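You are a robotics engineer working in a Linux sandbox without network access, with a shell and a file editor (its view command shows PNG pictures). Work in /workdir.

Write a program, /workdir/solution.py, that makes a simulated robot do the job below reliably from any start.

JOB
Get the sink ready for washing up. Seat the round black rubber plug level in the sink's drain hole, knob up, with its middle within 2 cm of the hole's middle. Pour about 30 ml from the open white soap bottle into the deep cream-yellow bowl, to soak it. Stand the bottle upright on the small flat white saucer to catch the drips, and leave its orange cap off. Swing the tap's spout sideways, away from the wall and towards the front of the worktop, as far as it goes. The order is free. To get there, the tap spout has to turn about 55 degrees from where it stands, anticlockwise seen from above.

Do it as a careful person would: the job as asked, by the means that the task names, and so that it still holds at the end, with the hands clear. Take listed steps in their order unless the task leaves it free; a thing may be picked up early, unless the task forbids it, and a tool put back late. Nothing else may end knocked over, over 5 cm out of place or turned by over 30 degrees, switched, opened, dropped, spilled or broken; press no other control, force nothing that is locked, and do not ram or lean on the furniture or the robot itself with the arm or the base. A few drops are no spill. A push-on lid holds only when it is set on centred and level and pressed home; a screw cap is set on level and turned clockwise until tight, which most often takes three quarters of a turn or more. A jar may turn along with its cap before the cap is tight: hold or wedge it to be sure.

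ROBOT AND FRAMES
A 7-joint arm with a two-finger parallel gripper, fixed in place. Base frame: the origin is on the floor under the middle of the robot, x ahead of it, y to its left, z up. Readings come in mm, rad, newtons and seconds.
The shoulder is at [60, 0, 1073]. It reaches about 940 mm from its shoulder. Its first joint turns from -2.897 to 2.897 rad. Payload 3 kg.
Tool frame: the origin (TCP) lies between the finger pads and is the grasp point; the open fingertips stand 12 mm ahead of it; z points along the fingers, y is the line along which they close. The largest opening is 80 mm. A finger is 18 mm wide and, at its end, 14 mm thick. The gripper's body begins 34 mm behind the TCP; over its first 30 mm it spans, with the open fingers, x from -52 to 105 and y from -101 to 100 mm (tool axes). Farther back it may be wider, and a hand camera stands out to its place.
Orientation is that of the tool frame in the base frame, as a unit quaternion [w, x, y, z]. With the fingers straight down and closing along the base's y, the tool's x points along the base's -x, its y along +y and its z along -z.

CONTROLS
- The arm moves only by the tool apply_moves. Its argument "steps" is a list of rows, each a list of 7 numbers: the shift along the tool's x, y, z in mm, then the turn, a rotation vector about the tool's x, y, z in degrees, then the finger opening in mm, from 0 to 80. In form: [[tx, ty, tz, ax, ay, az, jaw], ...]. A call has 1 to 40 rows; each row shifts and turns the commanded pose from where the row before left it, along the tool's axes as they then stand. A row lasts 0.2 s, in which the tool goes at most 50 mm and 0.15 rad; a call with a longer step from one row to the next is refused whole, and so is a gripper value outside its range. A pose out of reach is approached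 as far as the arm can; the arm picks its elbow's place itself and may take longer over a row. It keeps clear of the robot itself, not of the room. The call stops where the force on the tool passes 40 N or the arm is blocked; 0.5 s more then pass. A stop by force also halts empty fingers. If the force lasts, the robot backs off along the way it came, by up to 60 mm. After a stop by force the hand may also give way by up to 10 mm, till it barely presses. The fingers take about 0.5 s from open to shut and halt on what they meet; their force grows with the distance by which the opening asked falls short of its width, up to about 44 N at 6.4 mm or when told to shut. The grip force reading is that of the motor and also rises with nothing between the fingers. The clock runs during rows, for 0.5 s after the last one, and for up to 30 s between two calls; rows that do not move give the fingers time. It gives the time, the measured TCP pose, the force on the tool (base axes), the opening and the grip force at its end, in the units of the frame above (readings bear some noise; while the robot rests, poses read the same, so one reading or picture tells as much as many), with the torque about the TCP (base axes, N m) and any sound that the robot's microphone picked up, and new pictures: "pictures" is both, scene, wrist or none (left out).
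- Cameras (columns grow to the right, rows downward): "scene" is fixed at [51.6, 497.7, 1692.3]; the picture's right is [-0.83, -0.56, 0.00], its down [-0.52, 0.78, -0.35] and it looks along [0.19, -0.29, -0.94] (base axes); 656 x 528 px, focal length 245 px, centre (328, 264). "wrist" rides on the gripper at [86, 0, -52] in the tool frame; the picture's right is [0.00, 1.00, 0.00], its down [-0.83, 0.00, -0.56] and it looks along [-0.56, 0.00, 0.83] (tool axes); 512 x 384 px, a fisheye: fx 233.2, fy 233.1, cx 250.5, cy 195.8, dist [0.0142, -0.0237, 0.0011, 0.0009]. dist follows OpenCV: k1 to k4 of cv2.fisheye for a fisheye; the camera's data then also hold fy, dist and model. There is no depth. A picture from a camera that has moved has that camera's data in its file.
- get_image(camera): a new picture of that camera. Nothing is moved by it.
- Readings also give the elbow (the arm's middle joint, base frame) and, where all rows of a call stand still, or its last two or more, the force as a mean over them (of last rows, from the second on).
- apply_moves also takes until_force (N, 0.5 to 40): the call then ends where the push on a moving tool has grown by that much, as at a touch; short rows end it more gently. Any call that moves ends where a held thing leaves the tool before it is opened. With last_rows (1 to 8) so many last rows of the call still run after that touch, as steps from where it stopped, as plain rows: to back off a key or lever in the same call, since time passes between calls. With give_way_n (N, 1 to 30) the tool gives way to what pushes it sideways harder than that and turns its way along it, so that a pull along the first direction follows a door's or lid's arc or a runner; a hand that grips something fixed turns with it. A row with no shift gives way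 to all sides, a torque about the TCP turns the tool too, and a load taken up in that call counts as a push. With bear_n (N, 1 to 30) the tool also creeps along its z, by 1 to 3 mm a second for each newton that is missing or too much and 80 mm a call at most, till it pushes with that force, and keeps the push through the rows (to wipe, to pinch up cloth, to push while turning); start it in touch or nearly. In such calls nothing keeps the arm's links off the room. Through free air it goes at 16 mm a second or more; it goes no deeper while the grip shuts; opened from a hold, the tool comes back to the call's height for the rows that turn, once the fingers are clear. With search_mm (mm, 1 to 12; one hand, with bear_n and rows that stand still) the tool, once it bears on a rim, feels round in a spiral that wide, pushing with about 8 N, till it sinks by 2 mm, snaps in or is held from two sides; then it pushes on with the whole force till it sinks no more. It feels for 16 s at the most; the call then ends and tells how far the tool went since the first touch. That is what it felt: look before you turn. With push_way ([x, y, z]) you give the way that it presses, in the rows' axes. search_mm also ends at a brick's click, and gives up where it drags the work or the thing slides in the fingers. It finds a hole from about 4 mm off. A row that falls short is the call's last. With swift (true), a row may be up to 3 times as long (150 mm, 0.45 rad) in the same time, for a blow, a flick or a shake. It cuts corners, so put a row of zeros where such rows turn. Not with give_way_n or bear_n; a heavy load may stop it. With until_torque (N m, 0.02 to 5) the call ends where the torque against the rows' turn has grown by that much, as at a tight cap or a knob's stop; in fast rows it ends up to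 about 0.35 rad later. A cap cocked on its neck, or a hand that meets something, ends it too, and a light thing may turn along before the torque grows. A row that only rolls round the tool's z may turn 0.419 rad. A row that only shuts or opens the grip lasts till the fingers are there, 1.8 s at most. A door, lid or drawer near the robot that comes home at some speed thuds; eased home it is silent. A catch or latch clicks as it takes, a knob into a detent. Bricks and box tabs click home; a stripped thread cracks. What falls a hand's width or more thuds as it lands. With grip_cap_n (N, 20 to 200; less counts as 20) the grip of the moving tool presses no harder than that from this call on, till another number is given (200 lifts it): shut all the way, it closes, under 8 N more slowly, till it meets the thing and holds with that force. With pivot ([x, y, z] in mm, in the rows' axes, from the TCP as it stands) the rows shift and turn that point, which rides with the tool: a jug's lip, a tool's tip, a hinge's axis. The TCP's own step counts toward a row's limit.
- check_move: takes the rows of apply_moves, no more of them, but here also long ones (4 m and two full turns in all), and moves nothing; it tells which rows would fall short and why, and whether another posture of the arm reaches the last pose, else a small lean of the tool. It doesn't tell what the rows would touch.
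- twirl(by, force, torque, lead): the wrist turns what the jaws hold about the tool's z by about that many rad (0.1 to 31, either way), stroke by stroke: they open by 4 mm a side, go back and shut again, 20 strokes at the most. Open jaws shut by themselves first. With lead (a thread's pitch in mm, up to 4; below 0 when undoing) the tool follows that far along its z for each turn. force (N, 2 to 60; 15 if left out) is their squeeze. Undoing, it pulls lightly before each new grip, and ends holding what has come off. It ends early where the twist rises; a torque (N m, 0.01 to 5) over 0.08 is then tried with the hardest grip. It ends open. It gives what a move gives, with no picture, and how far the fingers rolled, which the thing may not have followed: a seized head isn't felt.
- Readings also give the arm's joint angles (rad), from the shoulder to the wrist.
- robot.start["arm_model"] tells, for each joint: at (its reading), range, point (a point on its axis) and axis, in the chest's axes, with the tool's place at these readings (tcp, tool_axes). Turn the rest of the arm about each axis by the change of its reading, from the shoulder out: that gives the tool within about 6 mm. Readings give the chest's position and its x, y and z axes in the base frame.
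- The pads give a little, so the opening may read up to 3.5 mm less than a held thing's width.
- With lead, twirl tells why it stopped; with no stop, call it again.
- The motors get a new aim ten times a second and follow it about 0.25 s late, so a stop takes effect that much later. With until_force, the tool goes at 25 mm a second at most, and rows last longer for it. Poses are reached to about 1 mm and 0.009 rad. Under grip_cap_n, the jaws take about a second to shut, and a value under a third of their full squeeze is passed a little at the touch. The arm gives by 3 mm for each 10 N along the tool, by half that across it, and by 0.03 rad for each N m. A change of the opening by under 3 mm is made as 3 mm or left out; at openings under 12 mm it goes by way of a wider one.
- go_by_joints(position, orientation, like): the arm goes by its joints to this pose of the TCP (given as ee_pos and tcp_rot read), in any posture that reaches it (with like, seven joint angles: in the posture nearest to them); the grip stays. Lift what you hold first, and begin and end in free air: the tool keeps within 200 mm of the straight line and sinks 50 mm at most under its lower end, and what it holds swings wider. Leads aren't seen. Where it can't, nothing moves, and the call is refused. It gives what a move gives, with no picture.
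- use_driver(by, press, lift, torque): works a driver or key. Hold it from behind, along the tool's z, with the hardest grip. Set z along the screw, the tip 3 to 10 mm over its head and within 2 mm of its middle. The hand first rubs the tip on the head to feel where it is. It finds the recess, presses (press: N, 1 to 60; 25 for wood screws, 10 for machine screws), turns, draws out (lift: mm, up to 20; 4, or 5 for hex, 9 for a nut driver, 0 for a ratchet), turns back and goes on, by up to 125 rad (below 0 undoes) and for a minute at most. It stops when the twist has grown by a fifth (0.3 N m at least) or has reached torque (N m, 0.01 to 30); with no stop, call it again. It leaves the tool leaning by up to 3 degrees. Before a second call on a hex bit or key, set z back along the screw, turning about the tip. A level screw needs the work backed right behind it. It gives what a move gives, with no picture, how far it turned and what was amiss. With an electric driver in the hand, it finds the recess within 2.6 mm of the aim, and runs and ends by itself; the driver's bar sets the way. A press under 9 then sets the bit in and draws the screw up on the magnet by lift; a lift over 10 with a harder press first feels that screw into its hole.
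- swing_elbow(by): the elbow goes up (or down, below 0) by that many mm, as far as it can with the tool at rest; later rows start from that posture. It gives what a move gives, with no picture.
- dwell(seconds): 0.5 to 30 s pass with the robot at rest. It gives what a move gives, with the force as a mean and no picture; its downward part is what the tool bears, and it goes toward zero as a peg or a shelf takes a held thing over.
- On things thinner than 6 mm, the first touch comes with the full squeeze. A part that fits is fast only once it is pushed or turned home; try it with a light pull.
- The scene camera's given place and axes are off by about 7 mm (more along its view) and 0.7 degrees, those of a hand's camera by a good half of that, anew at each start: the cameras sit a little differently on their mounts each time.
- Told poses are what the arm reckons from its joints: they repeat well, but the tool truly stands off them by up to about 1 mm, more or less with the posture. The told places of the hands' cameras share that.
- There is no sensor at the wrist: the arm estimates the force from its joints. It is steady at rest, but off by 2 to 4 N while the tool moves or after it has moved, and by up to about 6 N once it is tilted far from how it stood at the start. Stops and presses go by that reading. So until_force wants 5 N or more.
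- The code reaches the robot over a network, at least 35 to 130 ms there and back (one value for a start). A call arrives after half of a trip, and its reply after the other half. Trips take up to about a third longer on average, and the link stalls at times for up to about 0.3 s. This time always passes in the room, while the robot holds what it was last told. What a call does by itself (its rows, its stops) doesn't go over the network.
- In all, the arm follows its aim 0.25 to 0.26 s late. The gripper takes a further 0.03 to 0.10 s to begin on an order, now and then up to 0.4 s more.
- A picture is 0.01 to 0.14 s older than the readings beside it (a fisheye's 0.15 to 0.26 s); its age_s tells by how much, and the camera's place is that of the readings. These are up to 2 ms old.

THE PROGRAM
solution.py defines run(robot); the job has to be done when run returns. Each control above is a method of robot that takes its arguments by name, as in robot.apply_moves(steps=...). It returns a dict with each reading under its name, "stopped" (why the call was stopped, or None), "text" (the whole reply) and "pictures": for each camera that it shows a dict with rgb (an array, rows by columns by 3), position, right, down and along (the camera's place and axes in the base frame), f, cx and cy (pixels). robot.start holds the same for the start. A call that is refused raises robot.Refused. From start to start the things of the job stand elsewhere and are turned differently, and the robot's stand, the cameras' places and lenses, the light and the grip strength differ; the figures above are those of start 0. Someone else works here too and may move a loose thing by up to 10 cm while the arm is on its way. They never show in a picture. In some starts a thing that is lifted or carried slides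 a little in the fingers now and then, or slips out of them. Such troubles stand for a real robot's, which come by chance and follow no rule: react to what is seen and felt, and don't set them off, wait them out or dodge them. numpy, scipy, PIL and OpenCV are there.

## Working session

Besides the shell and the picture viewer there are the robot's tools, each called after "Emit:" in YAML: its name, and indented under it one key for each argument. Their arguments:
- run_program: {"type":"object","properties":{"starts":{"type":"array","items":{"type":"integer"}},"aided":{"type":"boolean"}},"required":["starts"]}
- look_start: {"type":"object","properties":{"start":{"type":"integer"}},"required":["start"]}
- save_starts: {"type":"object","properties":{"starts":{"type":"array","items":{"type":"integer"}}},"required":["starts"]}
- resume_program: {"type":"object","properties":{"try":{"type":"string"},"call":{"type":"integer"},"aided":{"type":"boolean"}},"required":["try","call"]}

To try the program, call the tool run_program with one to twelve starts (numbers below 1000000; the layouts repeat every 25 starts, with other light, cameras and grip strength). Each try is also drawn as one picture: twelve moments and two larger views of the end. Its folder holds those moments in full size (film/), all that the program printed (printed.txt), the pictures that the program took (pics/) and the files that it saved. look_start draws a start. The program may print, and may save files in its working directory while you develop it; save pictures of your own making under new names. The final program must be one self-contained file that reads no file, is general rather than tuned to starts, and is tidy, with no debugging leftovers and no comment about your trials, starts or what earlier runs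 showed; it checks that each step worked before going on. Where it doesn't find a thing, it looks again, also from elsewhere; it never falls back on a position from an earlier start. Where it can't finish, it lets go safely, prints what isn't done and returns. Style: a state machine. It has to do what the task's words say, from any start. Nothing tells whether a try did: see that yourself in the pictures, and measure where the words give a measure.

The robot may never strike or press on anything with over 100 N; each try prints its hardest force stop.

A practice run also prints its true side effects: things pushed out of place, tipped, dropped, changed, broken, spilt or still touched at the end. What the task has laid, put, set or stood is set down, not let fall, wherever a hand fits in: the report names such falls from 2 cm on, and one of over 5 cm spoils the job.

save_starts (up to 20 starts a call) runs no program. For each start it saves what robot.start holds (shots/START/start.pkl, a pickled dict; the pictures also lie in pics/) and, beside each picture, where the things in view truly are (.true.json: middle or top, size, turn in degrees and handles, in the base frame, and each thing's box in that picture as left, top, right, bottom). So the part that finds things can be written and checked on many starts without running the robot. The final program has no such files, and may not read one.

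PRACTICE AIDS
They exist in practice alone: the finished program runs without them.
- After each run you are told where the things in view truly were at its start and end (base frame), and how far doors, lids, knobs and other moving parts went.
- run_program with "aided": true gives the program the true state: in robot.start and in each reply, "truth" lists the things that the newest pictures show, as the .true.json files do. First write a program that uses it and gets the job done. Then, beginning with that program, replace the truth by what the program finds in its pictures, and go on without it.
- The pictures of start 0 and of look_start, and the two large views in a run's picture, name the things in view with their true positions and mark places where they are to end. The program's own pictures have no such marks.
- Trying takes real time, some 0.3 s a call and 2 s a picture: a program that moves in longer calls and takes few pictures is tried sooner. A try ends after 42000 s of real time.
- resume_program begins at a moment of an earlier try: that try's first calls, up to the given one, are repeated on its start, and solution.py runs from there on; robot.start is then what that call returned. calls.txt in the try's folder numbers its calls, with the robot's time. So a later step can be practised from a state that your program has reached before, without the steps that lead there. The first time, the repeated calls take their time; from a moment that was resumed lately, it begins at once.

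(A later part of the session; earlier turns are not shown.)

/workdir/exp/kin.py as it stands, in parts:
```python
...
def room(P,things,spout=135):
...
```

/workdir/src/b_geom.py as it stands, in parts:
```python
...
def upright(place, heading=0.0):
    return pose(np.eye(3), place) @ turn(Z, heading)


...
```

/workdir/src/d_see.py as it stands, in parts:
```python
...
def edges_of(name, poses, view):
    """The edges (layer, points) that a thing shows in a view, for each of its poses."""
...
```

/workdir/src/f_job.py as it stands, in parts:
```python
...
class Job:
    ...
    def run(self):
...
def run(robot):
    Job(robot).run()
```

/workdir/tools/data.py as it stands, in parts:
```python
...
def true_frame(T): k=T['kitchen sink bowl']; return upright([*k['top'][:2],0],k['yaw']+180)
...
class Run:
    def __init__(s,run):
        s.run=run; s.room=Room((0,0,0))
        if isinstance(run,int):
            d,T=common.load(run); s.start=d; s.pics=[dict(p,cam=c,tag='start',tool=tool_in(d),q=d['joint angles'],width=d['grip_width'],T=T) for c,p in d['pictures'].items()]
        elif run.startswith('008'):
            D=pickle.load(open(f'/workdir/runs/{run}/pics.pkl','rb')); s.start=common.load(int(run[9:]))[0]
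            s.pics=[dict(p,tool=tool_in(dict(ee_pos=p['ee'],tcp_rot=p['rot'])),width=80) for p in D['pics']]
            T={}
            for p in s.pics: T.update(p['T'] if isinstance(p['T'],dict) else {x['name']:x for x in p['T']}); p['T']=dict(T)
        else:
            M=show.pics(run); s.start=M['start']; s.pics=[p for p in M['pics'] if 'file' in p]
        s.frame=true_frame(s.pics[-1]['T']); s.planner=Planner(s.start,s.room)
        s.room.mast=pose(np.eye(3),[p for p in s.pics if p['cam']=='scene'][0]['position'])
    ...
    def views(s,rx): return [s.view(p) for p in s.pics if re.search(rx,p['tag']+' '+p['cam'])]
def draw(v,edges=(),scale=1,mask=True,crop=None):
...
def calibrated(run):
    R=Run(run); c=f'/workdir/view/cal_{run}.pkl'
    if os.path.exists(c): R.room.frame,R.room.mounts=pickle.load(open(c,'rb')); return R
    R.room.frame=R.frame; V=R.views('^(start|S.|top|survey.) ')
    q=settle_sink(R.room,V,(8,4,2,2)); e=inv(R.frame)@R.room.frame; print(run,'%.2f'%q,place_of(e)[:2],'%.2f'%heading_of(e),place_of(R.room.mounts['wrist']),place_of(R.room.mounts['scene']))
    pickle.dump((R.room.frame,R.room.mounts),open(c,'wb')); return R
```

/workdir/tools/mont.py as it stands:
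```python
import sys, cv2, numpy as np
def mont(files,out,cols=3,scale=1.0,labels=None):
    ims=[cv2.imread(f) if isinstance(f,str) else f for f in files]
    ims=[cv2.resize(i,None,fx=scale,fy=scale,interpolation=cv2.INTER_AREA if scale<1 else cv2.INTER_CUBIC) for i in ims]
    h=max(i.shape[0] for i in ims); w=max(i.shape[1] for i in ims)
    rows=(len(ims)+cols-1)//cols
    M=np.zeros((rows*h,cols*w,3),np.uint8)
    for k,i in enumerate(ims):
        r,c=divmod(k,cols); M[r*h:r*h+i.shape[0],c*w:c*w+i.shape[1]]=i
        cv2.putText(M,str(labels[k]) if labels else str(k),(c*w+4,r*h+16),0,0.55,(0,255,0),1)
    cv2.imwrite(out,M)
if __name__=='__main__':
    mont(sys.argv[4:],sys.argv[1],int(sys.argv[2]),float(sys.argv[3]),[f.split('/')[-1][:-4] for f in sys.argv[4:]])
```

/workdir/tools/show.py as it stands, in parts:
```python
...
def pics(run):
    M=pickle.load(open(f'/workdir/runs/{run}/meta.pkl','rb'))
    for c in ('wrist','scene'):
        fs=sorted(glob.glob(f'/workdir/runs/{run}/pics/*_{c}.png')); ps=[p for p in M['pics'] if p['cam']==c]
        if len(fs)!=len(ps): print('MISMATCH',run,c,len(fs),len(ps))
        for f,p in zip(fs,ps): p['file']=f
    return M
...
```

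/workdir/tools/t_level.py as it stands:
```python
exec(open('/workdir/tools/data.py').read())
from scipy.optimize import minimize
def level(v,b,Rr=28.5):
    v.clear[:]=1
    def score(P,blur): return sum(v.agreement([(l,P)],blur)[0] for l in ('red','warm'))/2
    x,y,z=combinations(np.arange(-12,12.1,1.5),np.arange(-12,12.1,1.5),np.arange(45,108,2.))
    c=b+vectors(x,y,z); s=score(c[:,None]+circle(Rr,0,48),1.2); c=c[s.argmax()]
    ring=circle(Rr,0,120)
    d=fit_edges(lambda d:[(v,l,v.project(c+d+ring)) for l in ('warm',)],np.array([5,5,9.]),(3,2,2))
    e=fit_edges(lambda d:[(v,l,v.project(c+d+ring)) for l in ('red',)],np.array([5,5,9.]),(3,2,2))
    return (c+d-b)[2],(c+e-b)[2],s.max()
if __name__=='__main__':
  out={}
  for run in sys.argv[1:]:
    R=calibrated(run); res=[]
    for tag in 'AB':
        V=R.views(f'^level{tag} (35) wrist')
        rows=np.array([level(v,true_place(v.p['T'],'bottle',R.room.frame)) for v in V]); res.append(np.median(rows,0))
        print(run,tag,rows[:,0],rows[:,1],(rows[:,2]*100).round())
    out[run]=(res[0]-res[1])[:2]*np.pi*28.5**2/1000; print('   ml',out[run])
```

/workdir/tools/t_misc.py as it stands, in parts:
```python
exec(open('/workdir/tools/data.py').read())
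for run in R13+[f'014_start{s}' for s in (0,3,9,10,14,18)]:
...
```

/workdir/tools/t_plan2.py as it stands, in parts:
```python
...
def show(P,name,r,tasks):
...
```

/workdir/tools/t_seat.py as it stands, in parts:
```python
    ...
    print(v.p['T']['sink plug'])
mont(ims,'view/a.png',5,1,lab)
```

Emit:
run_program:
  starts: [1,2,3,4,5,6,7,8,9,10,11,12]
  aided: true

```text
start 1: the program ran to its end; ended at 642 s after 412 calls; force stops 0; side effects: sink plug tipped; picture: runs/016_start1/film.png
truly, at the start (base frame, mm): sink plug middle [335.0, 324.0, 915.0], turned -60.0 degrees; kitchen sink bowl top [223.0, 608.0, 749.0], turned -135.0 degrees; dish soap bottle middle [550.0, 484.0, 996.0], turned 104.0 degrees; yellow cereal bowl middle [478.0, 192.0, 932.0], turned -106.0 degrees; saucer middle [629.0, -33.0, 912.0], turned -154.0 degrees; tap spout middle [395.0, 608.0, 1085.0], turned to 20.0 degrees (shut -10.0, open 75.0); kitchen tap lever middle [465.0, 537.0, 1000.0], turned to -0.0 degrees (shut 0.0, open 28.0)
truly, at the end (base frame, mm): sink plug middle [383.0, 261.0, 915.0], turned 78.0 degrees; kitchen sink bowl top [223.0, 608.0, 749.0], turned -135.0 degrees; dish soap bottle middle [627.0, -25.0, 1002.0], turned 75.0 degrees; yellow cereal bowl middle [478.0, 192.0, 932.0], turned -106.0 degrees; saucer middle [629.0, -33.0, 912.0], turned -154.0 degrees; tap spout middle [427.0, 545.0, 1085.0], turned to 75.0 degrees (shut -10.0, open 75.0); kettle lid middle [987.0, 184.0, 1126.0], turned to -0.0 degrees (shut 0.0, open 80.0); lid middle [679.0, 354.0, 910.0], turned -135.0 degrees; electric kettle middle [991.0, 153.0, 1021.0], turned -83.0 degrees; kettle switch middle [1000.0, 81.0, 938.0], turned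 to 0.0 degrees (shut 0.0, open 14.0)
truly, parts that move: tap spout turns from -10 (shut) to 75 (open) degrees: 20 at the start, 20 to 75 on the way, 75 at the end; kitchen tap lever turns from 0 (shut) to 28 (open) degrees: -0 at the start, -0 to -0 on the way, -0 at the end; kettle lid turns from 0 (shut) to 80 (open) degrees: -0 at the start, -0 to -0 on the way, -0 at the end; kettle switch turns from 0 (shut) to 14 (open) degrees: 0 at the start, 0 to 0 on the way, 0 at the end; dishwasher program dial turns from 0 (shut) to 240 (open) degrees: 0 at the start, 0 to 0 on the way, 0 at the end
Poured about 28 ml.
seat_plug: stopped in row 6: the held thing left the tool; the commanded pose is now the measured one
plan_grasp: no grasp of the plug is in reach
plan_grasp: no grasp of the plug is in reach
plan_grasp: no grasp of the plug is in reach
plan_grasp: no grasp of the plug is in reach
Not done: seating the plug

start 2: the program ran to its end; ended at 648 s after 584 calls; force stops 0; side effects: none; picture: runs/016_start2/film.png
truly, at the start (base frame, mm): sink plug middle [432.0, 532.0, 915.0], turned 61.0 degrees; kitchen sink bowl top [223.0, 679.0, 749.0], turned -135.0 degrees; dish soap bottle middle [573.0, 521.0, 996.0], turned 51.0 degrees; yellow cereal bowl middle [431.0, 303.0, 932.0], turned 162.0 degrees; saucer middle [669.0, 33.0, 912.0], turned 152.0 degrees; tap spout middle [395.0, 678.0, 1085.0], turned to 20.0 degrees (shut -10.0, open 75.0)
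truly, at the end (base frame, mm): sink plug middle [311.0, 441.0, 915.0], turned 91.0 degrees; kitchen sink bowl top [223.0, 679.0, 749.0], turned -135.0 degrees; dish soap bottle middle [667.0, 31.0, 1002.0], turned 20.0 degrees; yellow cereal bowl middle [431.0, 303.0, 932.0], turned 162.0 degrees; saucer middle [669.0, 33.0, 912.0], turned 152.0 degrees; tap spout middle [427.0, 615.0, 1085.0], turned to 75.0 degrees (shut -10.0, open 75.0); kettle lid middle [987.0, 255.0, 1126.0], turned to -0.0 degrees (shut 0.0, open 80.0); kettle switch middle [1000.0, 151.0, 938.0], turned to 0.0 degrees (shut 0.0, open 14.0); electric kettle middle [991.0, 223.0, 1021.0], turned -83.0 degrees
truly, parts that move: tap spout turns from -10 (shut) to 75 (open) degrees: 20 at the start, 20 to 75 on the way, 75 at the end; kitchen tap lever turns from 0 (shut) to 28 (open) degrees: -0 at the start, -0 to -0 on the way, -0 at the end; kettle switch turns from 0 (shut) to 14 (open) degrees: 0 at the start, 0 to 0 on the way, 0 at the end; kettle lid turns from 0 (shut) to 80 (open) degrees: -0 at the start, -0 to -0 on the way, -0 at the end
Poured about 29 ml.
seat_plug: the drain isn't to be seen
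seat_plug: the drain isn't to be seen
seat_plug: the drain isn't to be seen
seat_plug: the drain isn't to be seen
seat_plug: the drain isn't to be seen
Not done: seating the plug

start 3: the program ran to its end; ended at 307 s after 260 calls; force stops 0; side effects: none; picture: runs/016_start3/film.png
truly, at the start (base frame, mm): sink plug middle [559.0, -175.0, 915.0], turned -135.0 degrees; kitchen sink bowl top [638.0, 122.0, 749.0], turned -180.0 degrees; dish soap bottle middle [693.0, -360.0, 996.0], turned -51.0 degrees; yellow cereal bowl middle [550.0, -370.0, 932.0], turned 180.0 degrees; saucer middle [516.0, -793.0, 912.0], turned -122.0 degrees; tap spout middle [759.0, 1.0, 1085.0], turned to 20.0 degrees (shut -10.0, open 75.0)
truly, at the end (base frame, mm): sink plug middle [637.0, 123.0, 776.0], turned 135.0 degrees; kitchen sink bowl top [638.0, 122.0, 749.0], turned -180.0 degrees; dish soap bottle middle [520.0, -792.0, 1002.0], turned -75.0 degrees; yellow cereal bowl middle [550.0, -370.0, 932.0], turned -180.0 degrees; saucer middle [516.0, -793.0, 912.0], turned -122.0 degrees; tap spout middle [737.0, -67.0, 1085.0], turned to 75.0 degrees (shut -10.0, open 75.0); kettle switch middle [814.0, -800.0, 938.0], turned to 0.0 degrees (shut 0.0, open 14.0); kettle lid middle [878.0, -718.0, 1126.0], turned to -0.0 degrees (shut 0.0, open 80.0); electric kettle middle [859.0, -743.0, 1021.0], turned -128.0 degrees; hob power key middle [448.0, -1102.0, 906.0], slid to -0.0 (shut 0.0, open 2.0); kettle base middle [878.0, -718.0, 911.0], turned -128.0 degrees
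truly, parts that move: tap spout turns from -10 (shut) to 75 (open) degrees: 20 at the start, 20 to 75 on the way, 75 at the end; kitchen tap lever turns from 0 (shut) to 28 (open) degrees: -0 at the start, -0 to -0 on the way, -0 at the end; kettle lid turns from 0 (shut) to 80 (open) degrees: -0 at the start, -0 to -0 on the way, -0 at the end; kettle switch turns from 0 (shut) to 14 (open) degrees: 0 at the start, 0 to 0 on the way, 0 at the end; dishwasher program dial turns from 0 (shut) to 240 (open) degrees: 0 at the start, 0 to 0 on the way, 0 at the end; hob power key slides from 0 (shut) to 2 (open) mm: -0 at the start, -0 to -0 on the way, -0 at the end; hob minus key slides from 0 (shut) to 2 (open) mm: -0 at the start, -0 to -0 on the way, -0 at the end; hob plus key slides from 0 (shut) to 2 (open) mm: -0 at the start, -0 to -0 on the way, -0 at the end
Poured about 32 ml.
All done.

start 4: the program ran to its end; ended at 903 s after 732 calls; force stops 0; side effects: none; picture: runs/016_start4/film.png
truly, at the start (base frame, mm): sink plug middle [477.0, 312.0, 915.0], turned 142.0 degrees; kitchen sink bowl top [223.0, 537.0, 749.0], turned -135.0 degrees; dish soap bottle middle [515.0, 461.0, 996.0], turned 164.0 degrees; yellow cereal bowl middle [523.0, 122.0, 932.0], turned -176.0 degrees; saucer middle [797.0, -26.0, 912.0], turned -132.0 degrees; tap spout middle [395.0, 537.0, 1085.0], turned to 20.0 degrees (shut -10.0, open 75.0)
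truly, at the end (base frame, mm): sink plug middle [224.0, 538.0, 777.0], turned 68.0 degrees; kitchen sink bowl top [223.0, 537.0, 749.0], turned -135.0 degrees; dish soap bottle middle [797.0, -26.0, 1002.0], turned 94.0 degrees; yellow cereal bowl middle [523.0, 122.0, 932.0], turned -176.0 degrees; saucer middle [797.0, -26.0, 912.0], turned -132.0 degrees; tap spout middle [427.0, 474.0, 1085.0], turned to 75.0 degrees (shut -10.0, open 75.0); kettle lid middle [987.0, 114.0, 1126.0], turned to -0.0 degrees (shut 0.0, open 80.0); electric kettle middle [991.0, 82.0, 1021.0], turned -83.0 degrees; kettle switch middle [1000.0, 10.0, 938.0], turned to 0.0 degrees (shut 0.0, open 14.0); kettle base middle [987.0, 113.0, 911.0], turned -83.0 degrees; lid middle [679.0, 283.0, 910.0], turned -135.0 degrees; kettle plug middle [966.0, 258.0, 918.0], turned -12.0 degrees; kettle cord middle [1086.0, 151.0, 906.0]
truly, parts that move: tap spout turns from -10 (shut) to 75 (open) degrees: 20 at the start, 20 to 75 on the way, 75 at the end; kitchen tap lever turns from 0 (shut) to 28 (open) degrees: -0 at the start, -0 to -0 on the way, -0 at the end; kettle lid turns from 0 (shut) to 80 (open) degrees: -0 at the start, -0 to -0 on the way, -0 at the end; kettle switch turns from 0 (shut) to 14 (open) degrees: 0 at the start, 0 to 0 on the way, 0 at the end; sink wall cupboard flap turns from 0 (shut) to 88 (open) degrees: 0 at the start, 0 to 0 on the way, 0 at the end
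The bottle has been moved.
The bottle has been moved.
The bottle has been moved.
The bottle has been moved.
The bottle has been moved.
The bottle has been moved.
The bottle has been moved.
The bottle has been moved.
The bottle has been moved.
The bottle has been moved.
The bottle has been moved.
The bottle has been moved.
The bottle has been moved.
The bottle has been moved.
The bottle has been moved.
The bottle has been moved.
The bottle has been moved.
The bottle has been moved.
The bottle has been moved.
The bottle has been moved.
The bottle has been moved.
The bottle has been moved.
The bottle has been moved.
The bottle has been moved.
The bottle has been moved.
The bottle has been moved.
The bottle has been moved.
Poured about 31 ml.
All done.

start 5: the program ran to its end; ended at 445 s after 329 calls; force stops 0; side effects: none; picture: runs/016_start5/film.png
truly, at the start (base frame, mm): sink plug middle [242.0, 533.0, 915.0], turned 33.0 degrees; kitchen sink bowl top [82.0, 750.0, 749.0], turned -135.0 degrees; dish soap bottle middle [483.0, 538.0, 996.0], turned 41.0 degrees; yellow cereal bowl middle [397.0, 368.0, 932.0], turned 123.0 degrees; saucer middle [610.0, 103.0, 912.0], turned -162.0 degrees; tap spout middle [253.0, 749.0, 1085.0], turned to 20.0 degrees (shut -10.0, open 75.0)
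truly, at the end (base frame, mm): dish soap bottle middle [608.0, 106.0, 1002.0], turned 30.0 degrees; yellow cereal bowl middle [397.0, 368.0, 932.0], turned 123.0 degrees; saucer middle [610.0, 103.0, 912.0], turned -162.0 degrees; tap spout middle [253.0, 749.0, 1085.0], turned to 20.0 degrees (shut -10.0, open 75.0); kettle lid middle [846.0, 326.0, 1126.0], turned to -0.0 degrees (shut 0.0, open 80.0); kettle switch middle [858.0, 222.0, 938.0], turned to 0.0 degrees (shut 0.0, open 14.0); electric kettle middle [849.0, 294.0, 1021.0], turned -83.0 degrees; kettle base middle [846.0, 325.0, 911.0], turned -83.0 degrees; dishwasher program dial middle [405.0, 49.0, 760.0], turned to 0.0 degrees (shut 0.0, open 240.0)
truly, parts that move: tap spout turns from -10 (shut) to 75 (open) degrees: 20 at the start, 20 to 20 on the way, 20 at the end; kitchen tap lever turns from 0 (shut) to 28 (open) degrees: -0 at the start, -0 to -0 on the way, -0 at the end; kettle lid turns from 0 (shut) to 80 (open) degrees: -0 at the start, -0 to -0 on the way, -0 at the end; kettle switch turns from 0 (shut) to 14 (open) degrees: 0 at the start, 0 to 0 on the way, 0 at the end; dishwasher program dial turns from 0 (shut) to 240 (open) degrees: 0 at the start, 0 to 0 on the way, 0 at the end; sink cupboard door turns from 0 (shut) to 95 (open) degrees: 0 at the start, 0 to 0 on the way, 0 at the end
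Poured about 28 ml.
swing_spout: the spout is out of reach
swing_spout: the spout is out of reach
swing_spout: the spout is out of reach
swing_spout: the spout is out of reach
swing_spout: the spout is out of reach
Not done: swinging the spout to the front

start 6: the program ran to its end; ended at 328 s after 261 calls; force stops 0; side effects: none; picture: runs/016_start6/film.png
truly, at the start (base frame, mm): sink plug middle [606.0, 42.0, 915.0], turned -22.0 degrees; kitchen sink bowl top [588.0, 372.0, 749.0], turned -180.0 degrees; dish soap bottle middle [729.0, 47.0, 996.0], turned 129.0 degrees; yellow cereal bowl middle [598.0, -116.0, 932.0], turned -57.0 degrees; saucer middle [577.0, -538.0, 912.0], turned -71.0 degrees; tap spout middle [709.0, 251.0, 1085.0], turned to 20.0 degrees (shut -10.0, open 75.0)
truly, at the end (base frame, mm): sink plug middle [589.0, 373.0, 776.0], turned -113.0 degrees; kitchen sink bowl top [588.0, 372.0, 749.0], turned -180.0 degrees; dish soap bottle middle [576.0, -535.0, 1002.0], turned 75.0 degrees; yellow cereal bowl middle [598.0, -116.0, 932.0], turned -57.0 degrees; saucer middle [577.0, -538.0, 912.0], turned -71.0 degrees; tap spout middle [687.0, 183.0, 1085.0], turned to 75.0 degrees (shut -10.0, open 75.0); kettle lid middle [828.0, -468.0, 1126.0], turned to -0.0 degrees (shut 0.0, open 80.0); kettle switch middle [764.0, -550.0, 938.0], turned to 0.0 degrees (shut 0.0, open 14.0); electric kettle middle [809.0, -493.0, 1021.0], turned -128.0 degrees; kettle base middle [828.0, -468.0, 911.0], turned -128.0 degrees; kettle cord middle [925.0, -511.0, 906.0]
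truly, parts that move: tap spout turns from -10 (shut) to 75 (open) degrees: 20 at the start, 16.6 to 75 on the way, 75 at the end; kitchen tap lever turns from 0 (shut) to 28 (open) degrees: -0 at the start, -0 to -0 on the way, -0 at the end; kettle lid turns from 0 (shut) to 80 (open) degrees: -0 at the start, -0 to -0 on the way, -0 at the end; kettle switch turns from 0 (shut) to 14 (open) degrees: 0 at the start, 0 to 0 on the way, 0 at the end; dishwasher program dial turns from 0 (shut) to 240 (open) degrees: 0 at the start, 0 to 0 on the way, 0 at the end
Poured about 29 ml.
All done.

start 7: the program ran to its end; ended at 358 s after 272 calls; force stops 0; side effects: none; picture: runs/016_start7/film.png
truly, at the start (base frame, mm): sink plug middle [318.0, -496.0, 915.0], turned 149.0 degrees; kitchen sink bowl top [608.0, -436.0, 749.0], turned 135.0 degrees; dish soap bottle middle [400.0, -806.0, 996.0], turned 116.0 degrees; yellow cereal bowl middle [205.0, -745.0, 932.0], turned -125.0 degrees; saucer middle [61.0, -919.0, 912.0], turned 15.0 degrees; tap spout middle [608.0, -607.0, 1085.0], turned to 20.0 degrees (shut -10.0, open 75.0); sink wall cupboard flap middle [596.0, -477.0, 1719.0], turned to 0.0 degrees (shut 0.0, open 88.0)
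truly, at the end (base frame, mm): sink plug middle [606.0, -434.0, 776.0], turned -31.0 degrees; kitchen sink bowl top [608.0, -436.0, 749.0], turned 135.0 degrees; dish soap bottle middle [60.0, -919.0, 1002.0], turned 72.0 degrees; yellow cereal bowl middle [205.0, -745.0, 932.0], turned -124.0 degrees; saucer middle [61.0, -919.0, 912.0], turned 15.0 degrees; tap spout middle [545.0, -640.0, 1085.0], turned to 75.0 degrees (shut -10.0, open 75.0); kettle lid middle [184.0, -1199.0, 1126.0], turned to -0.0 degrees (shut 0.0, open 80.0); electric kettle middle [153.0, -1203.0, 1021.0], turned -173.0 degrees; lid middle [354.0, -891.0, 910.0], turned 135.0 degrees; kettle switch middle [81.0, -1212.0, 938.0], turned to 0.0 degrees (shut 0.0, open 14.0); kettle base middle [184.0, -1199.0, 911.0], turned -173.0 degrees
truly, parts that move: tap spout turns from -10 (shut) to 75 (open) degrees: 20 at the start, 20 to 75 on the way, 75 at the end; sink wall cupboard flap turns from 0 (shut) to 88 (open) degrees: 0 at the start, 0 to 0 on the way, 0 at the end; kitchen tap lever turns from 0 (shut) to 28 (open) degrees: -0 at the start, -0 to -0 on the way, -0 at the end; kettle lid turns from 0 (shut) to 80 (open) degrees: -0 at the start, -0 to -0 on the way, -0 at the end; kettle switch turns from 0 (shut) to 14 (open) degrees: 0 at the start, 0 to 0 on the way, 0 at the end
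Poured about 32 ml.
seat_plug: the drain isn't to be seen
move_clear: no free way for the plug
move_clear: no free way for the plug
move_clear: no free way for the plug
move_clear: no free way for the plug
move_clear: no free way for the plug
move_clear: no free way for the plug
All done.

start 8: the program ran to its end; ended at 357 s after 321 calls; force stops 0; side effects: none; picture: runs/016_start8/film.png
truly, at the start (base frame, mm): sink plug middle [660.0, 424.0, 915.0], turned -76.0 degrees; kitchen sink bowl top [436.0, 537.0, 749.0], turned -135.0 degrees; dish soap bottle middle [759.0, 316.0, 996.0], turned -5.0 degrees; yellow cereal bowl middle [645.0, 231.0, 932.0], turned 48.0 degrees; saucer middle [831.0, -4.0, 912.0], turned 131.0 degrees; tap spout middle [607.0, 537.0, 1085.0], turned to 20.0 degrees (shut -10.0, open 75.0)
truly, at the end (base frame, mm): sink plug middle [435.0, 537.0, 777.0], turned -84.0 degrees; kitchen sink bowl top [436.0, 537.0, 749.0], turned -135.0 degrees; dish soap bottle middle [828.0, 0.0, 1002.0], turned -35.0 degrees; yellow cereal bowl middle [645.0, 231.0, 932.0], turned 48.0 degrees; saucer middle [831.0, -4.0, 912.0], turned 131.0 degrees; tap spout middle [640.0, 474.0, 1085.0], turned to 75.0 degrees (shut -10.0, open 75.0); lid middle [891.0, 283.0, 910.0], turned -135.0 degrees; kettle lid middle [1199.0, 114.0, 1126.0], turned to -0.0 degrees (shut 0.0, open 80.0); electric kettle middle [1203.0, 82.0, 1021.0], turned -83.0 degrees; kettle switch middle [1212.0, 10.0, 938.0], turned to 0.0 degrees (shut 0.0, open 14.0)
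truly, parts that move: tap spout turns from -10 (shut) to 75 (open) degrees: 20 at the start, 20 to 75 on the way, 75 at the end; kitchen tap lever turns from 0 (shut) to 28 (open) degrees: -0 at the start, -0 to -0 on the way, -0 at the end; kettle lid turns from 0 (shut) to 80 (open) degrees: -0 at the start, -0 to -0 on the way, -0 at the end; kettle switch turns from 0 (shut) to 14 (open) degrees: 0 at the start, 0 to 0 on the way, 0 at the end
Poured about 30 ml.
The plug has been moved.
All done.

start 9: the program ran to its end; ended at 347 s after 272 calls; force stops 0; side effects: none; picture: runs/016_start9/film.png
truly, at the start (base frame, mm): sink plug middle [495.0, -288.0, 915.0], turned 162.0 degrees; kitchen sink bowl top [638.0, 72.0, 749.0], turned -180.0 degrees; dish soap bottle middle [564.0, -175.0, 996.0], turned 46.0 degrees; yellow cereal bowl middle [641.0, -423.0, 932.0], turned -176.0 degrees; saucer middle [483.0, -781.0, 912.0], turned -63.0 degrees; tap spout middle [759.0, -49.0, 1085.0], turned to 20.0 degrees (shut -10.0, open 75.0)
truly, at the end (base frame, mm): sink plug middle [639.0, 72.0, 777.0], turned 42.0 degrees; kitchen sink bowl top [638.0, 72.0, 749.0], turned -180.0 degrees; dish soap bottle middle [486.0, -779.0, 1002.0], turned -59.0 degrees; yellow cereal bowl middle [641.0, -423.0, 932.0], turned -176.0 degrees; saucer middle [483.0, -781.0, 912.0], turned -63.0 degrees; tap spout middle [737.0, -117.0, 1085.0], turned to 75.0 degrees (shut -10.0, open 75.0); kettle lid middle [878.0, -768.0, 1126.0], turned to -0.0 degrees (shut 0.0, open 80.0); kettle switch middle [814.0, -850.0, 938.0], turned to 0.0 degrees (shut 0.0, open 14.0); electric kettle middle [859.0, -793.0, 1021.0], turned -128.0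 degrees
truly, parts that move: tap spout turns from -10 (shut) to 75 (open) degrees: 20 at the start, 20 to 75 on the way, 75 at the end; kitchen tap lever turns from 0 (shut) to 28 (open) degrees: -0 at the start, -0 to -0 on the way, -0 at the end; kettle lid turns from 0 (shut) to 80 (open) degrees: -0 at the start, -0 to -0 on the way, -0 at the end; kettle switch turns from 0 (shut) to 14 (open) degrees: 0 at the start, 0 to 0 on the way, 0 at the end; hob power key slides from 0 (shut) to 2 (open) mm: -0 at the start, -0 to -0 on the way, -0 at the end; hob minus key slides from 0 (shut) to 2 (open) mm: -0 at the start, -0 to -0 on the way, -0 at the end; dishwasher program dial turns from 0 (shut) to 240 (open) degrees: 0 at the start, 0 to 0 on the way, 0 at the end; sink cupboard door turns from 0 (shut) to 95 (open) degrees: 0 at the start, 0 to 0 on the way, 0 at the end
Poured about 28 ml.
seat_plug: the drain isn't to be seen
move_clear: no free way for the plug
move_clear: no free way for the plug
move_clear: no free way for the plug
move_clear: no free way for the plug
move_clear: no free way for the plug
move_clear: no free way for the plug
All done.

start 10: the program ran to its end; ended at 369 s after 275 calls; force stops 0; side effects: none; picture: runs/016_start10/film.png
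truly, at the start (base frame, mm): sink plug middle [283.0, 414.0, 915.0], turned 125.0 degrees; kitchen sink bowl top [153.0, 679.0, 749.0], turned -135.0 degrees; dish soap bottle middle [542.0, 508.0, 996.0], turned 103.0 degrees; yellow cereal bowl middle [458.0, 317.0, 932.0], turned -62.0 degrees; saucer middle [591.0, 52.0, 912.0], turned -26.0 degrees; tap spout middle [324.0, 678.0, 1085.0], turned to 20.0 degrees (shut -10.0, open 75.0)
truly, at the end (base frame, mm): sink plug middle [152.0, 682.0, 776.0], turned -123.0 degrees; kitchen sink bowl top [153.0, 679.0, 749.0], turned -135.0 degrees; dish soap bottle middle [589.0, 61.0, 1002.0], turned 90.0 degrees; yellow cereal bowl middle [458.0, 317.0, 932.0], turned -62.0 degrees; saucer middle [591.0, 52.0, 912.0], turned -26.0 degrees; tap spout middle [357.0, 615.0, 1085.0], turned to 75.0 degrees (shut -10.0, open 75.0); kettle lid middle [916.0, 255.0, 1126.0], turned to -0.0 degrees (shut 0.0, open 80.0); electric kettle middle [920.0, 224.0, 1021.0], turned -83.0 degrees; kettle switch middle [929.0, 152.0, 938.0], turned to 0.0 degrees (shut 0.0, open 14.0)
truly, parts that move: tap spout turns from -10 (shut) to 75 (open) degrees: 20 at the start, 20 to 75 on the way, 75 at the end; kitchen tap lever turns from 0 (shut) to 28 (open) degrees: -0 at the start, -0 to -0 on the way, -0 at the end; kettle lid turns from 0 (shut) to 80 (open) degrees: -0 at the start, -0 to -0 on the way, -0 at the end; kettle switch turns from 0 (shut) to 14 (open) degrees: 0 at the start, 0 to 0 on the way, 0 at the end
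Poured about 41 ml.
seat_plug: the drain isn't to be seen
move_clear: no free way for the plug
move_clear: no free way for the plug
move_clear: no free way for the plug
move_clear: no free way for the plug
move_clear: no free way for the plug
move_clear: no free way for the plug
Not done: seating the plug

start 11: the program ran to its end; ended at 366 s after 289 calls; force stops 1, the hardest at 212 N; side effects: none; picture: runs/016_start11/film.png
truly, at the start (base frame, mm): sink plug middle [429.0, 313.0, 915.0], turned -64.0 degrees; kitchen sink bowl top [365.0, 608.0, 749.0], turned -135.0 degrees; dish soap bottle middle [715.0, 326.0, 996.0], turned -25.0 degrees; yellow cereal bowl middle [552.0, 231.0, 932.0], turned -41.0 degrees; saucer middle [897.0, -130.0, 912.0], turned -177.0 degrees; tap spout middle [536.0, 608.0, 1085.0], turned to 20.0 degrees (shut -10.0, open 75.0)
truly, at the end (base frame, mm): sink plug middle [366.0, 608.0, 777.0], turned -41.0 degrees; kitchen sink bowl top [365.0, 608.0, 749.0], turned -135.0 degrees; dish soap bottle middle [893.0, -128.0, 1002.0], turned -87.0 degrees; yellow cereal bowl middle [552.0, 231.0, 932.0], turned -41.0 degrees; saucer middle [897.0, -130.0, 912.0], turned -177.0 degrees; tap spout middle [569.0, 545.0, 1085.0], turned to 75.0 degrees (shut -10.0, open 75.0); kettle switch middle [1141.0, 81.0, 938.0], turned to 0.0 degrees (shut 0.0, open 14.0); kettle lid middle [1128.0, 184.0, 1126.0], turned to -0.0 degrees (shut 0.0, open 80.0); electric kettle middle [1132.0, 153.0, 1021.0], turned -83.0 degrees; hob power key middle [1096.0, -392.0, 906.0], slid to -0.0 (shut 0.0, open 2.0)
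truly, parts that move: tap spout turns from -10 (shut) to 75 (open) degrees: 20 at the start, 20 to 75 on the way, 75 at the end; kitchen tap lever turns from 0 (shut) to 28 (open) degrees: -0 at the start, -0 to -0 on the way, -0 at the end; kettle lid turns from 0 (shut) to 80 (open) degrees: -0 at the start, -0 to -0 on the way, -0 at the end; hob minus key slides from 0 (shut) to 2 (open) mm: -0 at the start, -0 to -0 on the way, -0 at the end; hob plus key slides from 0 (shut) to 2 (open) mm: -0 at the start, -0 to -0 on the way, -0 at the end; kettle switch turns from 0 (shut) to 14 (open) degrees: 0 at the start, 0 to 0 on the way, 0 at the end; hob power key slides from 0 (shut) to 2 (open) mm: -0 at the start, -0 to -0 on the way, -0 at the end; dishwasher program dial turns from 0 (shut) to 240 (open) degrees: 0 at the start, 0 to 0 on the way, 0 at the end
Poured about 34 ml.
close_in: the force on the tool passed its limit at 212 N (the readings are from after the stop); the commande
All done.

start 12: the program ran to its end; ended at 380 s after 314 calls; force stops 0; side effects: none; picture: runs/016_start12/film.png
truly, at the start (base frame, mm): sink plug middle [477.0, 385.0, 915.0], turned -94.0 degrees; kitchen sink bowl top [294.0, 537.0, 749.0], turned -135.0 degrees; dish soap bottle middle [641.0, 457.0, 996.0], turned -121.0 degrees; yellow cereal bowl middle [546.0, 156.0, 932.0], turned -125.0 degrees; saucer middle [891.0, -148.0, 912.0], turned -35.0 degrees; tap spout middle [465.0, 537.0, 1085.0], turned to 20.0 degrees (shut -10.0, open 75.0)
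truly, at the end (base frame, mm): sink plug middle [294.0, 538.0, 777.0], turned -78.0 degrees; kitchen sink bowl top [294.0, 537.0, 749.0], turned -135.0 degrees; dish soap bottle middle [888.0, -148.0, 1002.0], turned 164.0 degrees; yellow cereal bowl middle [546.0, 156.0, 932.0], turned -125.0 degrees; saucer middle [891.0, -148.0, 912.0], turned -35.0 degrees; tap spout middle [498.0, 474.0, 1085.0], turned to 75.0 degrees (shut -10.0, open 75.0); kettle lid middle [1058.0, 114.0, 1126.0], turned to -0.0 degrees (shut 0.0, open 80.0); kettle switch middle [1070.0, 10.0, 938.0], turned to 0.0 degrees (shut 0.0, open 14.0); electric kettle middle [1062.0, 82.0, 1021.0], turned -83.0 degrees; kettle base middle [1058.0, 113.0, 911.0], turned -83.0 degrees; hob power key middle [1025.0, -462.0, 906.0], slid to -0.0 (shut 0.0, open 2.0)
truly, parts that move: tap spout turns from -10 (shut) to 75 (open) degrees: 20 at the start, 20 to 75 on the way, 75 at the end; kitchen tap lever turns from 0 (shut) to 28 (open) degrees: -0 at the start, -0 to -0 on the way, -0 at the end; kettle lid turns from 0 (shut) to 80 (open) degrees: -0 at the start, -0 to -0 on the way, -0 at the end; kettle switch turns from 0 (shut) to 14 (open) degrees: 0 at the start, 0 to 0 on the way, 0 at the end; hob power key slides from 0 (shut) to 2 (open) mm: -0 at the start, -0 to -0 on the way, -0 at the end; hob minus key slides from 0 (shut) to 2 (open) mm: -0 at the start, -0 to -0 on the way, -0 at the end; hob plus key slides from 0 (shut) to 2 (open) mm: -0 at the start, -0 to -0 on the way, -0 at the end; sink wall cupboard flap turns from 0 (shut) to 88 (open) degrees: 0 at the start, 0 to 0 on the way, 0 at the end
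Poured about 29 ml.
The plug has been moved.
All done.
```

```bash
cd /workdir
grep -n -B12 -A8 '212 N' runs/016_start11/log.txt | cut -c1-200 | head -40; for s in 1 2 3 4 5 6 7 8 9 10 11 12; do echo $s $(grep -h 'search drain' runs/016_start$s/log.txt | cut -c18-48 | head -3); done
```

```text
227-CPU plan_grasp 4.0
228-PLAN plug False -22.5 31.0 [ 0.2  0.  -1. ]
229-STATE close_in plug
230-169 close_in apply2 t 187.9 p [-247.9 -894.6 1057.9] z [ 93  -1 -36] F [-1.1  3.9  1.4] w 43.9 0.0   
231-170 close_in go_by0 t 190.6 p [-579.8 -939.1 1155.5] z [ 87 -27 -42] F [-1.3  2.9 -0.8] w 43.9 0.1 q [-42  26 -14  86  75  77  67]  
232-171 close_in go_by0 t 192.4 p [-860.7 -826.9 1242.4] z [ 64 -49 -59] F [-0.9  1.1 -0.5] w 43.9 0.1 q [-75  11  -3  91  56  80  67]  
233-172 close_in go_by0 t 194.9 p [-1034.2  -623.7  1300.3] z [ 24 -51 -83] F [-0.6  0.9 -0.3] w 43.9 0.1 q [-112   -4   12   95   35   84   67]  
234-173 close_in go_by0 t 196.6 p [-1097.2  -397.2  1331.3] z [-14 -15 -98] F [ 1.6 -2.3  1.2] w 43.9 0.1 q [-144  -18   23  101   13   86   69]  
235-174 close_in go_by0 t 198.3 p [-965.7 -656.1 1247.7] z [  -7   -5 -100] F [ 0.4  0.1 -0.4] w 43.9 0.1 q [-112   -6   30  100    1   81   69]  
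236-175 close_in go_by0 t 200.7 p [-664.7 -806.6 1163.1] z [-12  -3 -99] F [-1.1 -2.2 -2.4] w 43.9 0.0 q [-78   5  34 100 -10  74  70]  
237-176 close_in go_by0 t 203.2 p [-290.8 -736.7 1081. ] z [-13 -12 -98] F [ 0.3 -1.4 -1.5] w 43.9 0.1 q [-44  17  41  99 -23  69  70]  
238-177 close_in go_by0 t 205.6 p [ -17.  -418.6 1003.3] z [  1 -19 -98] F [ 0.5  2.1 -0.6] w 43.9 0.0 q [-12  30  49  99 -37  63  73]  
239:178 close_in go_by0 t 206.9 p [  17.5 -295.   985.6] z [  7 -16 -98] F [-2.1 -0.1 -1.3] w 43.9 0.0 q [ -3  33  50 100 -40  59  72]  STOP the force on the tool passed its limit at 212 N (the readin
240-CPU close_in 0.2
241:PRINT close_in: the force on the tool passed its limit at 212 N (the readings are from after the stop); the commanded pose is now the measured one
242-STATE recover plug
243-180 recover apply11 t 217.8 p [  11.6 -277.6 1182. ] z [  5 -17 -98] F [-0.9 -0.8 -0.8] w 43.9 0.0   
244-CPU recover 0.0
245-STATE survey plug
246-181 survey apply2 t 218.9 p [  11.5 -277.6 1182. ] z [  5 -17 -98] F [-1.  -0.7 -0.7] w 79.9 0.0   
247-182 survey go_by0 t 222.8 p [-386.3 -652.4 1000.8] z [-68 -18 -71] F [ 2.1 -2.  -1.2] w 79.9 0.0 q [-26  12  26 118 -43  83 -58]  
248-183 survey go_by0 t 225.1 p [-204.8 -441.8 1106.9] z [-35 -22 -91] F [-0.2 -1.9 -0.2] w 79.9 0.0 q [ -5  -2  30 114 -18  83 -28]  
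249-184 survey go_by0 t 226.8 p [-170.3 -149.7 1230.2] z [   0    0 -100] F [ 0.3 -1.1 -0.5] w 79.9 0.2 q [ 29 -16  20 111   5  84   3]  
1
2 [ 1.3 1.7 749. ] 0.58 true [ 4.5 -2. 749. ] 0.26 true [ 1. 1.9 749. ] 0.35 true
3 [ 1.5 1.6 749. ] 0.58 true
4 [ 1.4 0.6 749. ] 0.56 true
5 [ 1.1 0.8 749. ] 0.59 true
6 [ 2.2 -0.4 749. ] 0.53 true
7 [ 1. 0.4 749. ] 0.30 true
8 [ 1.7 -0.1 749. ] 0.56 true
9 [ -0.8 0.6 749. ] 0.35 true
10 [ -2.4 -2.5 749. ] 0.31 true
11 [ 1.6 1.1 749. ] 0.56 true
12 [ 1.5 1.7 749. ] 0.58 true
```

```bash
cd /workdir && python tools/t_level.py $(for s in 1 2 3 4 5 6 7 8 9 10 11 12; do echo 016_start$s; done) 2>&1 | cut -c1-150 | tail -50
```

```text
016_start1 0.88 [-6.9 -1.4] 0.23 [ 0.7  1.1 -4.3] [ 1.7 -0.4  6.2]
016_start1 A [75.1 75.5 68.2] [69.1 75.2 67.7] [88. 87. 85.]
016_start1 B [61.  60.5 59.8] [61.5 61.1 59.8] [97. 96. 86.]
   ml [37.3 20.5]
016_start2 0.89 [-2.1 -3.5] 0.30 [ 0.2  2.9 -4.8] [-0.5  0.3 -0.7]
016_start2 A [90.1 88.4 89.4] [89.5 88.7 89.4] [91. 93. 92.]
016_start2 B [79.3 79.  78.9] [80.8 80.7 80.5] [97. 96. 98.]
   ml [26.4 22.3]
016_start3 0.86 [-4.7 -2.9] -0.04 [ 0.9  0.  -1.7] [2.8 1.6 1.1]
016_start3 A [90.9 88.1 90.1] [92.2 88.5 91.8] [92. 94. 93.]
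016_start3 B [78.3 77.5 78.2] [79.9 78.7 79.9] [97. 94. 97.]
   ml [30.3 30.3]
016_start4 0.82 [ 1.6 -6. ] -0.04 [-0.4  3.6 -0.7] [ 0.9  0.7 -9.8]
016_start4 A [66.9 68.9 65.4] [62.7 68.4 63.4] [87. 86. 92.]
016_start4 B [52.7 52.7 52.9] [52.1 52.1 52.5] [96. 96. 96.]
   ml [36.1 28.9]
016_start5 0.87 [-6.9 -3.4] -0.21 [-2.6  1.6 -3.8] [ 1.9 -0.9  6.5]
016_start5 A [74.9 74.  74.7] [76.4 74.6 76.1] [96. 90. 96.]
016_start5 B [64.6 63.7 64.6] [66.2 65.4 66. ] [98. 82. 97.]
   ml [25.7 25.8]
016_start6 0.84 [-1.8 -5.1] -0.06 [ 0.8  1.3 -0.3] [ 1.8 -5.7 -5.5]
016_start6 A [79.7 80.2 79.1] [79.8 80.8 79.7] [95. 95. 95.]
016_start6 B [69.1 69.6 69.4] [70.3 70.7 70.6] [97. 97. 97.]
   ml [26.2 23.4]
016_start7 0.86 [-4.1 -7.8] 0.10 [ 1.  -0.9 -4.8] [ 7.5  2.5 16.5]
016_start7 A [87.  84.7 86.3] [88.5 86.2 87.7] [96. 96. 95.]
016_start7 B [74.9 74.7 75. ] [76.8 76.9 76.7] [97. 98. 97.]
   ml [29.  27.8]
016_start8 0.90 [-6.6  2.6] 0.18 [ 1.9  0.3 -1. ] [ 2.2 -2.4  2.7]
016_start8 A [75.3 75.7 74.1] [75.5 75.2 74.6] [92. 91. 92.]
016_start8 B [63.8 63.9 64.2] [64.7 64.8 65.3] [97. 97. 97.]
   ml [29.2 26.5]
016_start9 0.88 [-7.5 -3. ] 0.02 [ 1.7 -1.4  3. ] [1.4 1.5 5.9]
016_start9 A [81.  81.4 80.9] [81.5 82.  81.6] [94. 93. 95.]
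016_start9 B [71.3 70.3 71.1] [72.7 71.9 72.6] [97. 96. 97.]
   ml [25.3 23. ]
016_start10 0.87 [ 1.5 -0.9] -0.42 [ 1.1  0.2 -3.1] [ 2.9 -2.   2.8]
016_start10 A [84.1 87.8 81.1] [82.  87.4 72.4] [85. 82. 72.]
016_start10 B [71.1 71.5 70. ] [72.  72.  70.4] [97. 97. 93.]
   ml [33.3 25.5]
016_start11 0.88 [-7.1  0.7] -0.01 [-1.   1.5 -4. ] [-3.4  2.   5.9]
016_start11 A [93.5 94.8 93.7] [93.4 94.2 91.4] [90. 91. 74.]
016_start11 B [83.  82.1 81.7] [84.3 83.8 82.1] [97. 97. 85.]
   ml [29.6 24.5]
016_start12 0.87 [-5.8 -2.4] -0.09 [ 1.1 -1.1  2.9] [2.6 2.  4.5]
016_start12 A [99.  98.9 96.7] [99.5 99.2 98.4] [93. 92. 91.]
016_start12 B [88.9 89.2 88.9] [90.2 90.4 90.2] [97. 96. 97.]
   ml [25.5 23. ]
```

```bash
cd /workdir && python - <<'P'
s=open('tools/data.py').read()
s=s.replace("M=show.pics(run); s.start=M['start'];","M=s.M=show.pics(run); s.start=M['start'];")
s=s.replace("        s.frame=true_frame(s.pics[-1]['T']); s.planner","        s.frame=true_frame(s.pics[-1]['T']) if s.pics[-1]['T'] else s.M['frame']; s.planner")
s=s.replace("    if os.path.exists(c):","    if isinstance(run,str) and int(run[:3])>=15: R.room.frame,R.room.mounts=R.M['frame'],R.M['mounts']; return R\n    if os.path.exists(c):")
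open('tools/data.py','w').write(s)
P
rm -f view/cal_016*; python tools/t_level.py $(for s in 1 2 3 4 5 6 7 8 9 10 11 12; do echo 016_start$s; done) 2>&1 | grep ml | tr '\n' ' '; echo; for s in 1 2 3 4 5 6 7 8 9 10 11 12; do echo $s $(grep -h 'FRAME' runs/016_start$s/log.txt | sed -n 2p | cut -c10-) '|' $(grep -h soap_in_bowl runs/016_start$s/log.txt | awk '{print $2}' | tr '\n' ' ' | sed -E 's/(0\.0 )+/0.. /'); done; for s in 1 2 3 4 5 6 7 8 9 10 11 12; do echo $s $(grep -h PLAN runs/016_start$s/log.txt | uniq | head -5| cut -c6- | sed -E 's/\[.*//'); done
```

```text
   ml [27.6 20. ]    ml [26.5 22.4]    ml [30.5 29.6]    ml [36.  28.5]    ml [25.6 25.7]    ml [25.9 23.1]    ml [28.5 27.4]    ml [29.4 26.5]    ml [25.3 23. ]    ml [41.  25.5]    ml [29.5 26. ]    ml [25.5 23.1] 
1 [-1. -1.2 0. ] -0.03 [ 4.9 2.3 -3. ] | 0.. 1.0 6.1 9.2 15.8 15.7 20.2 24.5 24.6 27.6
2 [-2. -0.5 0. ] 0.1 [ 0.8 1.8 -5.9] | 0.. 4.2 3.9 10.9 16.7 16.7 16.6 23.6 23.3 28.7
3 [-0.6 0.4 0. ] 0.08 [ 2.2 3.5 -0.5] | 0.. 1.0 1.0 1.0 7.0 7.0 19.9 20.0 20.0 20.1 31.7
4 [ 0.6 -1.3 0. ] -0.0 [ 1.9 1.7 -3.5] | 0.. 4.9 5.7 10.8 15.3 15.2 15.1 22.3 22.3 22.3 30.6
5 [-0.1 -0.8 0. ] -0.05 [-2.3 -0.7 0.4] | 0.. 5.2 9.1 15.3 15.3 15.2 21.3 24.4 27.8
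6 [-0.1 1.2 0. ] 0.13 [ 2.6 3.6 -1.7] | 0.. 4.7 6.1 6.4 6.9 6.0 25.3 29.2
7 [-1.6 -0.4 0. ] 0.14 [ 0.2 1.8 -4.8] | 0.. 5.2 5.3 5.2 15.3 15.2 15.2 24.4 24.4 32.4
8 [-0.1 1.2 0. ] 0.07 [3.9 2.9 1.5] | 0.. 5.2 6.0 6.9 13.1 19.6 19.5 19.6 26.3 26.2 30.4
9 [ 1. -1.8 0. ] -0.07 [-3. 0.6 12.9] | 0.. 8.2 16.4 19.9 24.9 24.9 28.1
10 [-0.2 0.8 0. ] 0.02 [ 4.9 2.2 -4.4] | 0.. 5.6 5.7 7.1 19.2 19.2 24.0 27.1 40.7
11 [-0.5 -0.8 0. ] -0.07 [ 2.6 5.9 -2.8] | 0.. 1.0 5.0 5.0 15.4 15.4 15.4 22.2 26.0 25.9 26.0 34.2
12 [ 0.3 -0.5 0. ] -0.01 [4. 1.4 8.3] | 0.. 1.0 1.0 8.0 16.8 16.6 17.1 16.6 17.0 28.6
1 bottle False 82.5 5.6 plug False -135.0 12.8
2 bottle False 75.0 5.3 plug True -45.0 8.8 plug False -60.0 8.1 plug False 135.0 5.7 plug False -37.5 5.9
3 bottle False -67.5 6.4 plug False 45.0 7.1
4 bottle True 45.0 18.2 bottle True 45.0 22.3 bottle True 45.0 22.9 bottle True 45.0 22.7 bottle True 45.0 23.2
5 bottle False 67.5 5.7 plug False -52.5 7.4
6 bottle False 82.5 5.5 plug False 45.0 13.4
7 bottle False 30.0 6.4 plug False -165.0 11.1
8 bottle False 60.0 5.5 plug True -37.5 27.7 plug False -82.5 7.1 plug False -75.0 6.9
9 bottle False 75.0 5.5 plug False 165.0 17.4
10 bottle False 67.5 5.3 plug False -112.5 11.9
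11 bottle False 60.0 5.3 plug False -22.5 31.0 plug False -67.5 7.0
12 bottle False 75.0 5.5 plug True -45.0 5.6 plug False -30.0 7.2 plug False -60.0 6.7
```

```bash
cd /workdir; cat > /tmp/t.py <<'P'
exec(open('/workdir/tools/data.py').read())
ims=[];lab=[]
for s in (2,7,9,10,3,6):
    R=calibrated(f'016_start{s}'); V=R.views('^seat_plug wrist')
    V=[v for v in V if v.p['grip'] is not None]
    low=[v for v in V if (inv(R.room.frame)@v.tool)[2,3]<890]
    for v in (low[3:5] if s==2 else low[:2]):
        ims.append(draw(v,edges_of('drain',upright((1.3,.8,749.)),v),1)); lab.append(f"{s}:{v.p['n']}")
mont(ims,'view/a.png',4,0.65,lab)
P
python /tmp/t.py
```

```text
(no output)
```

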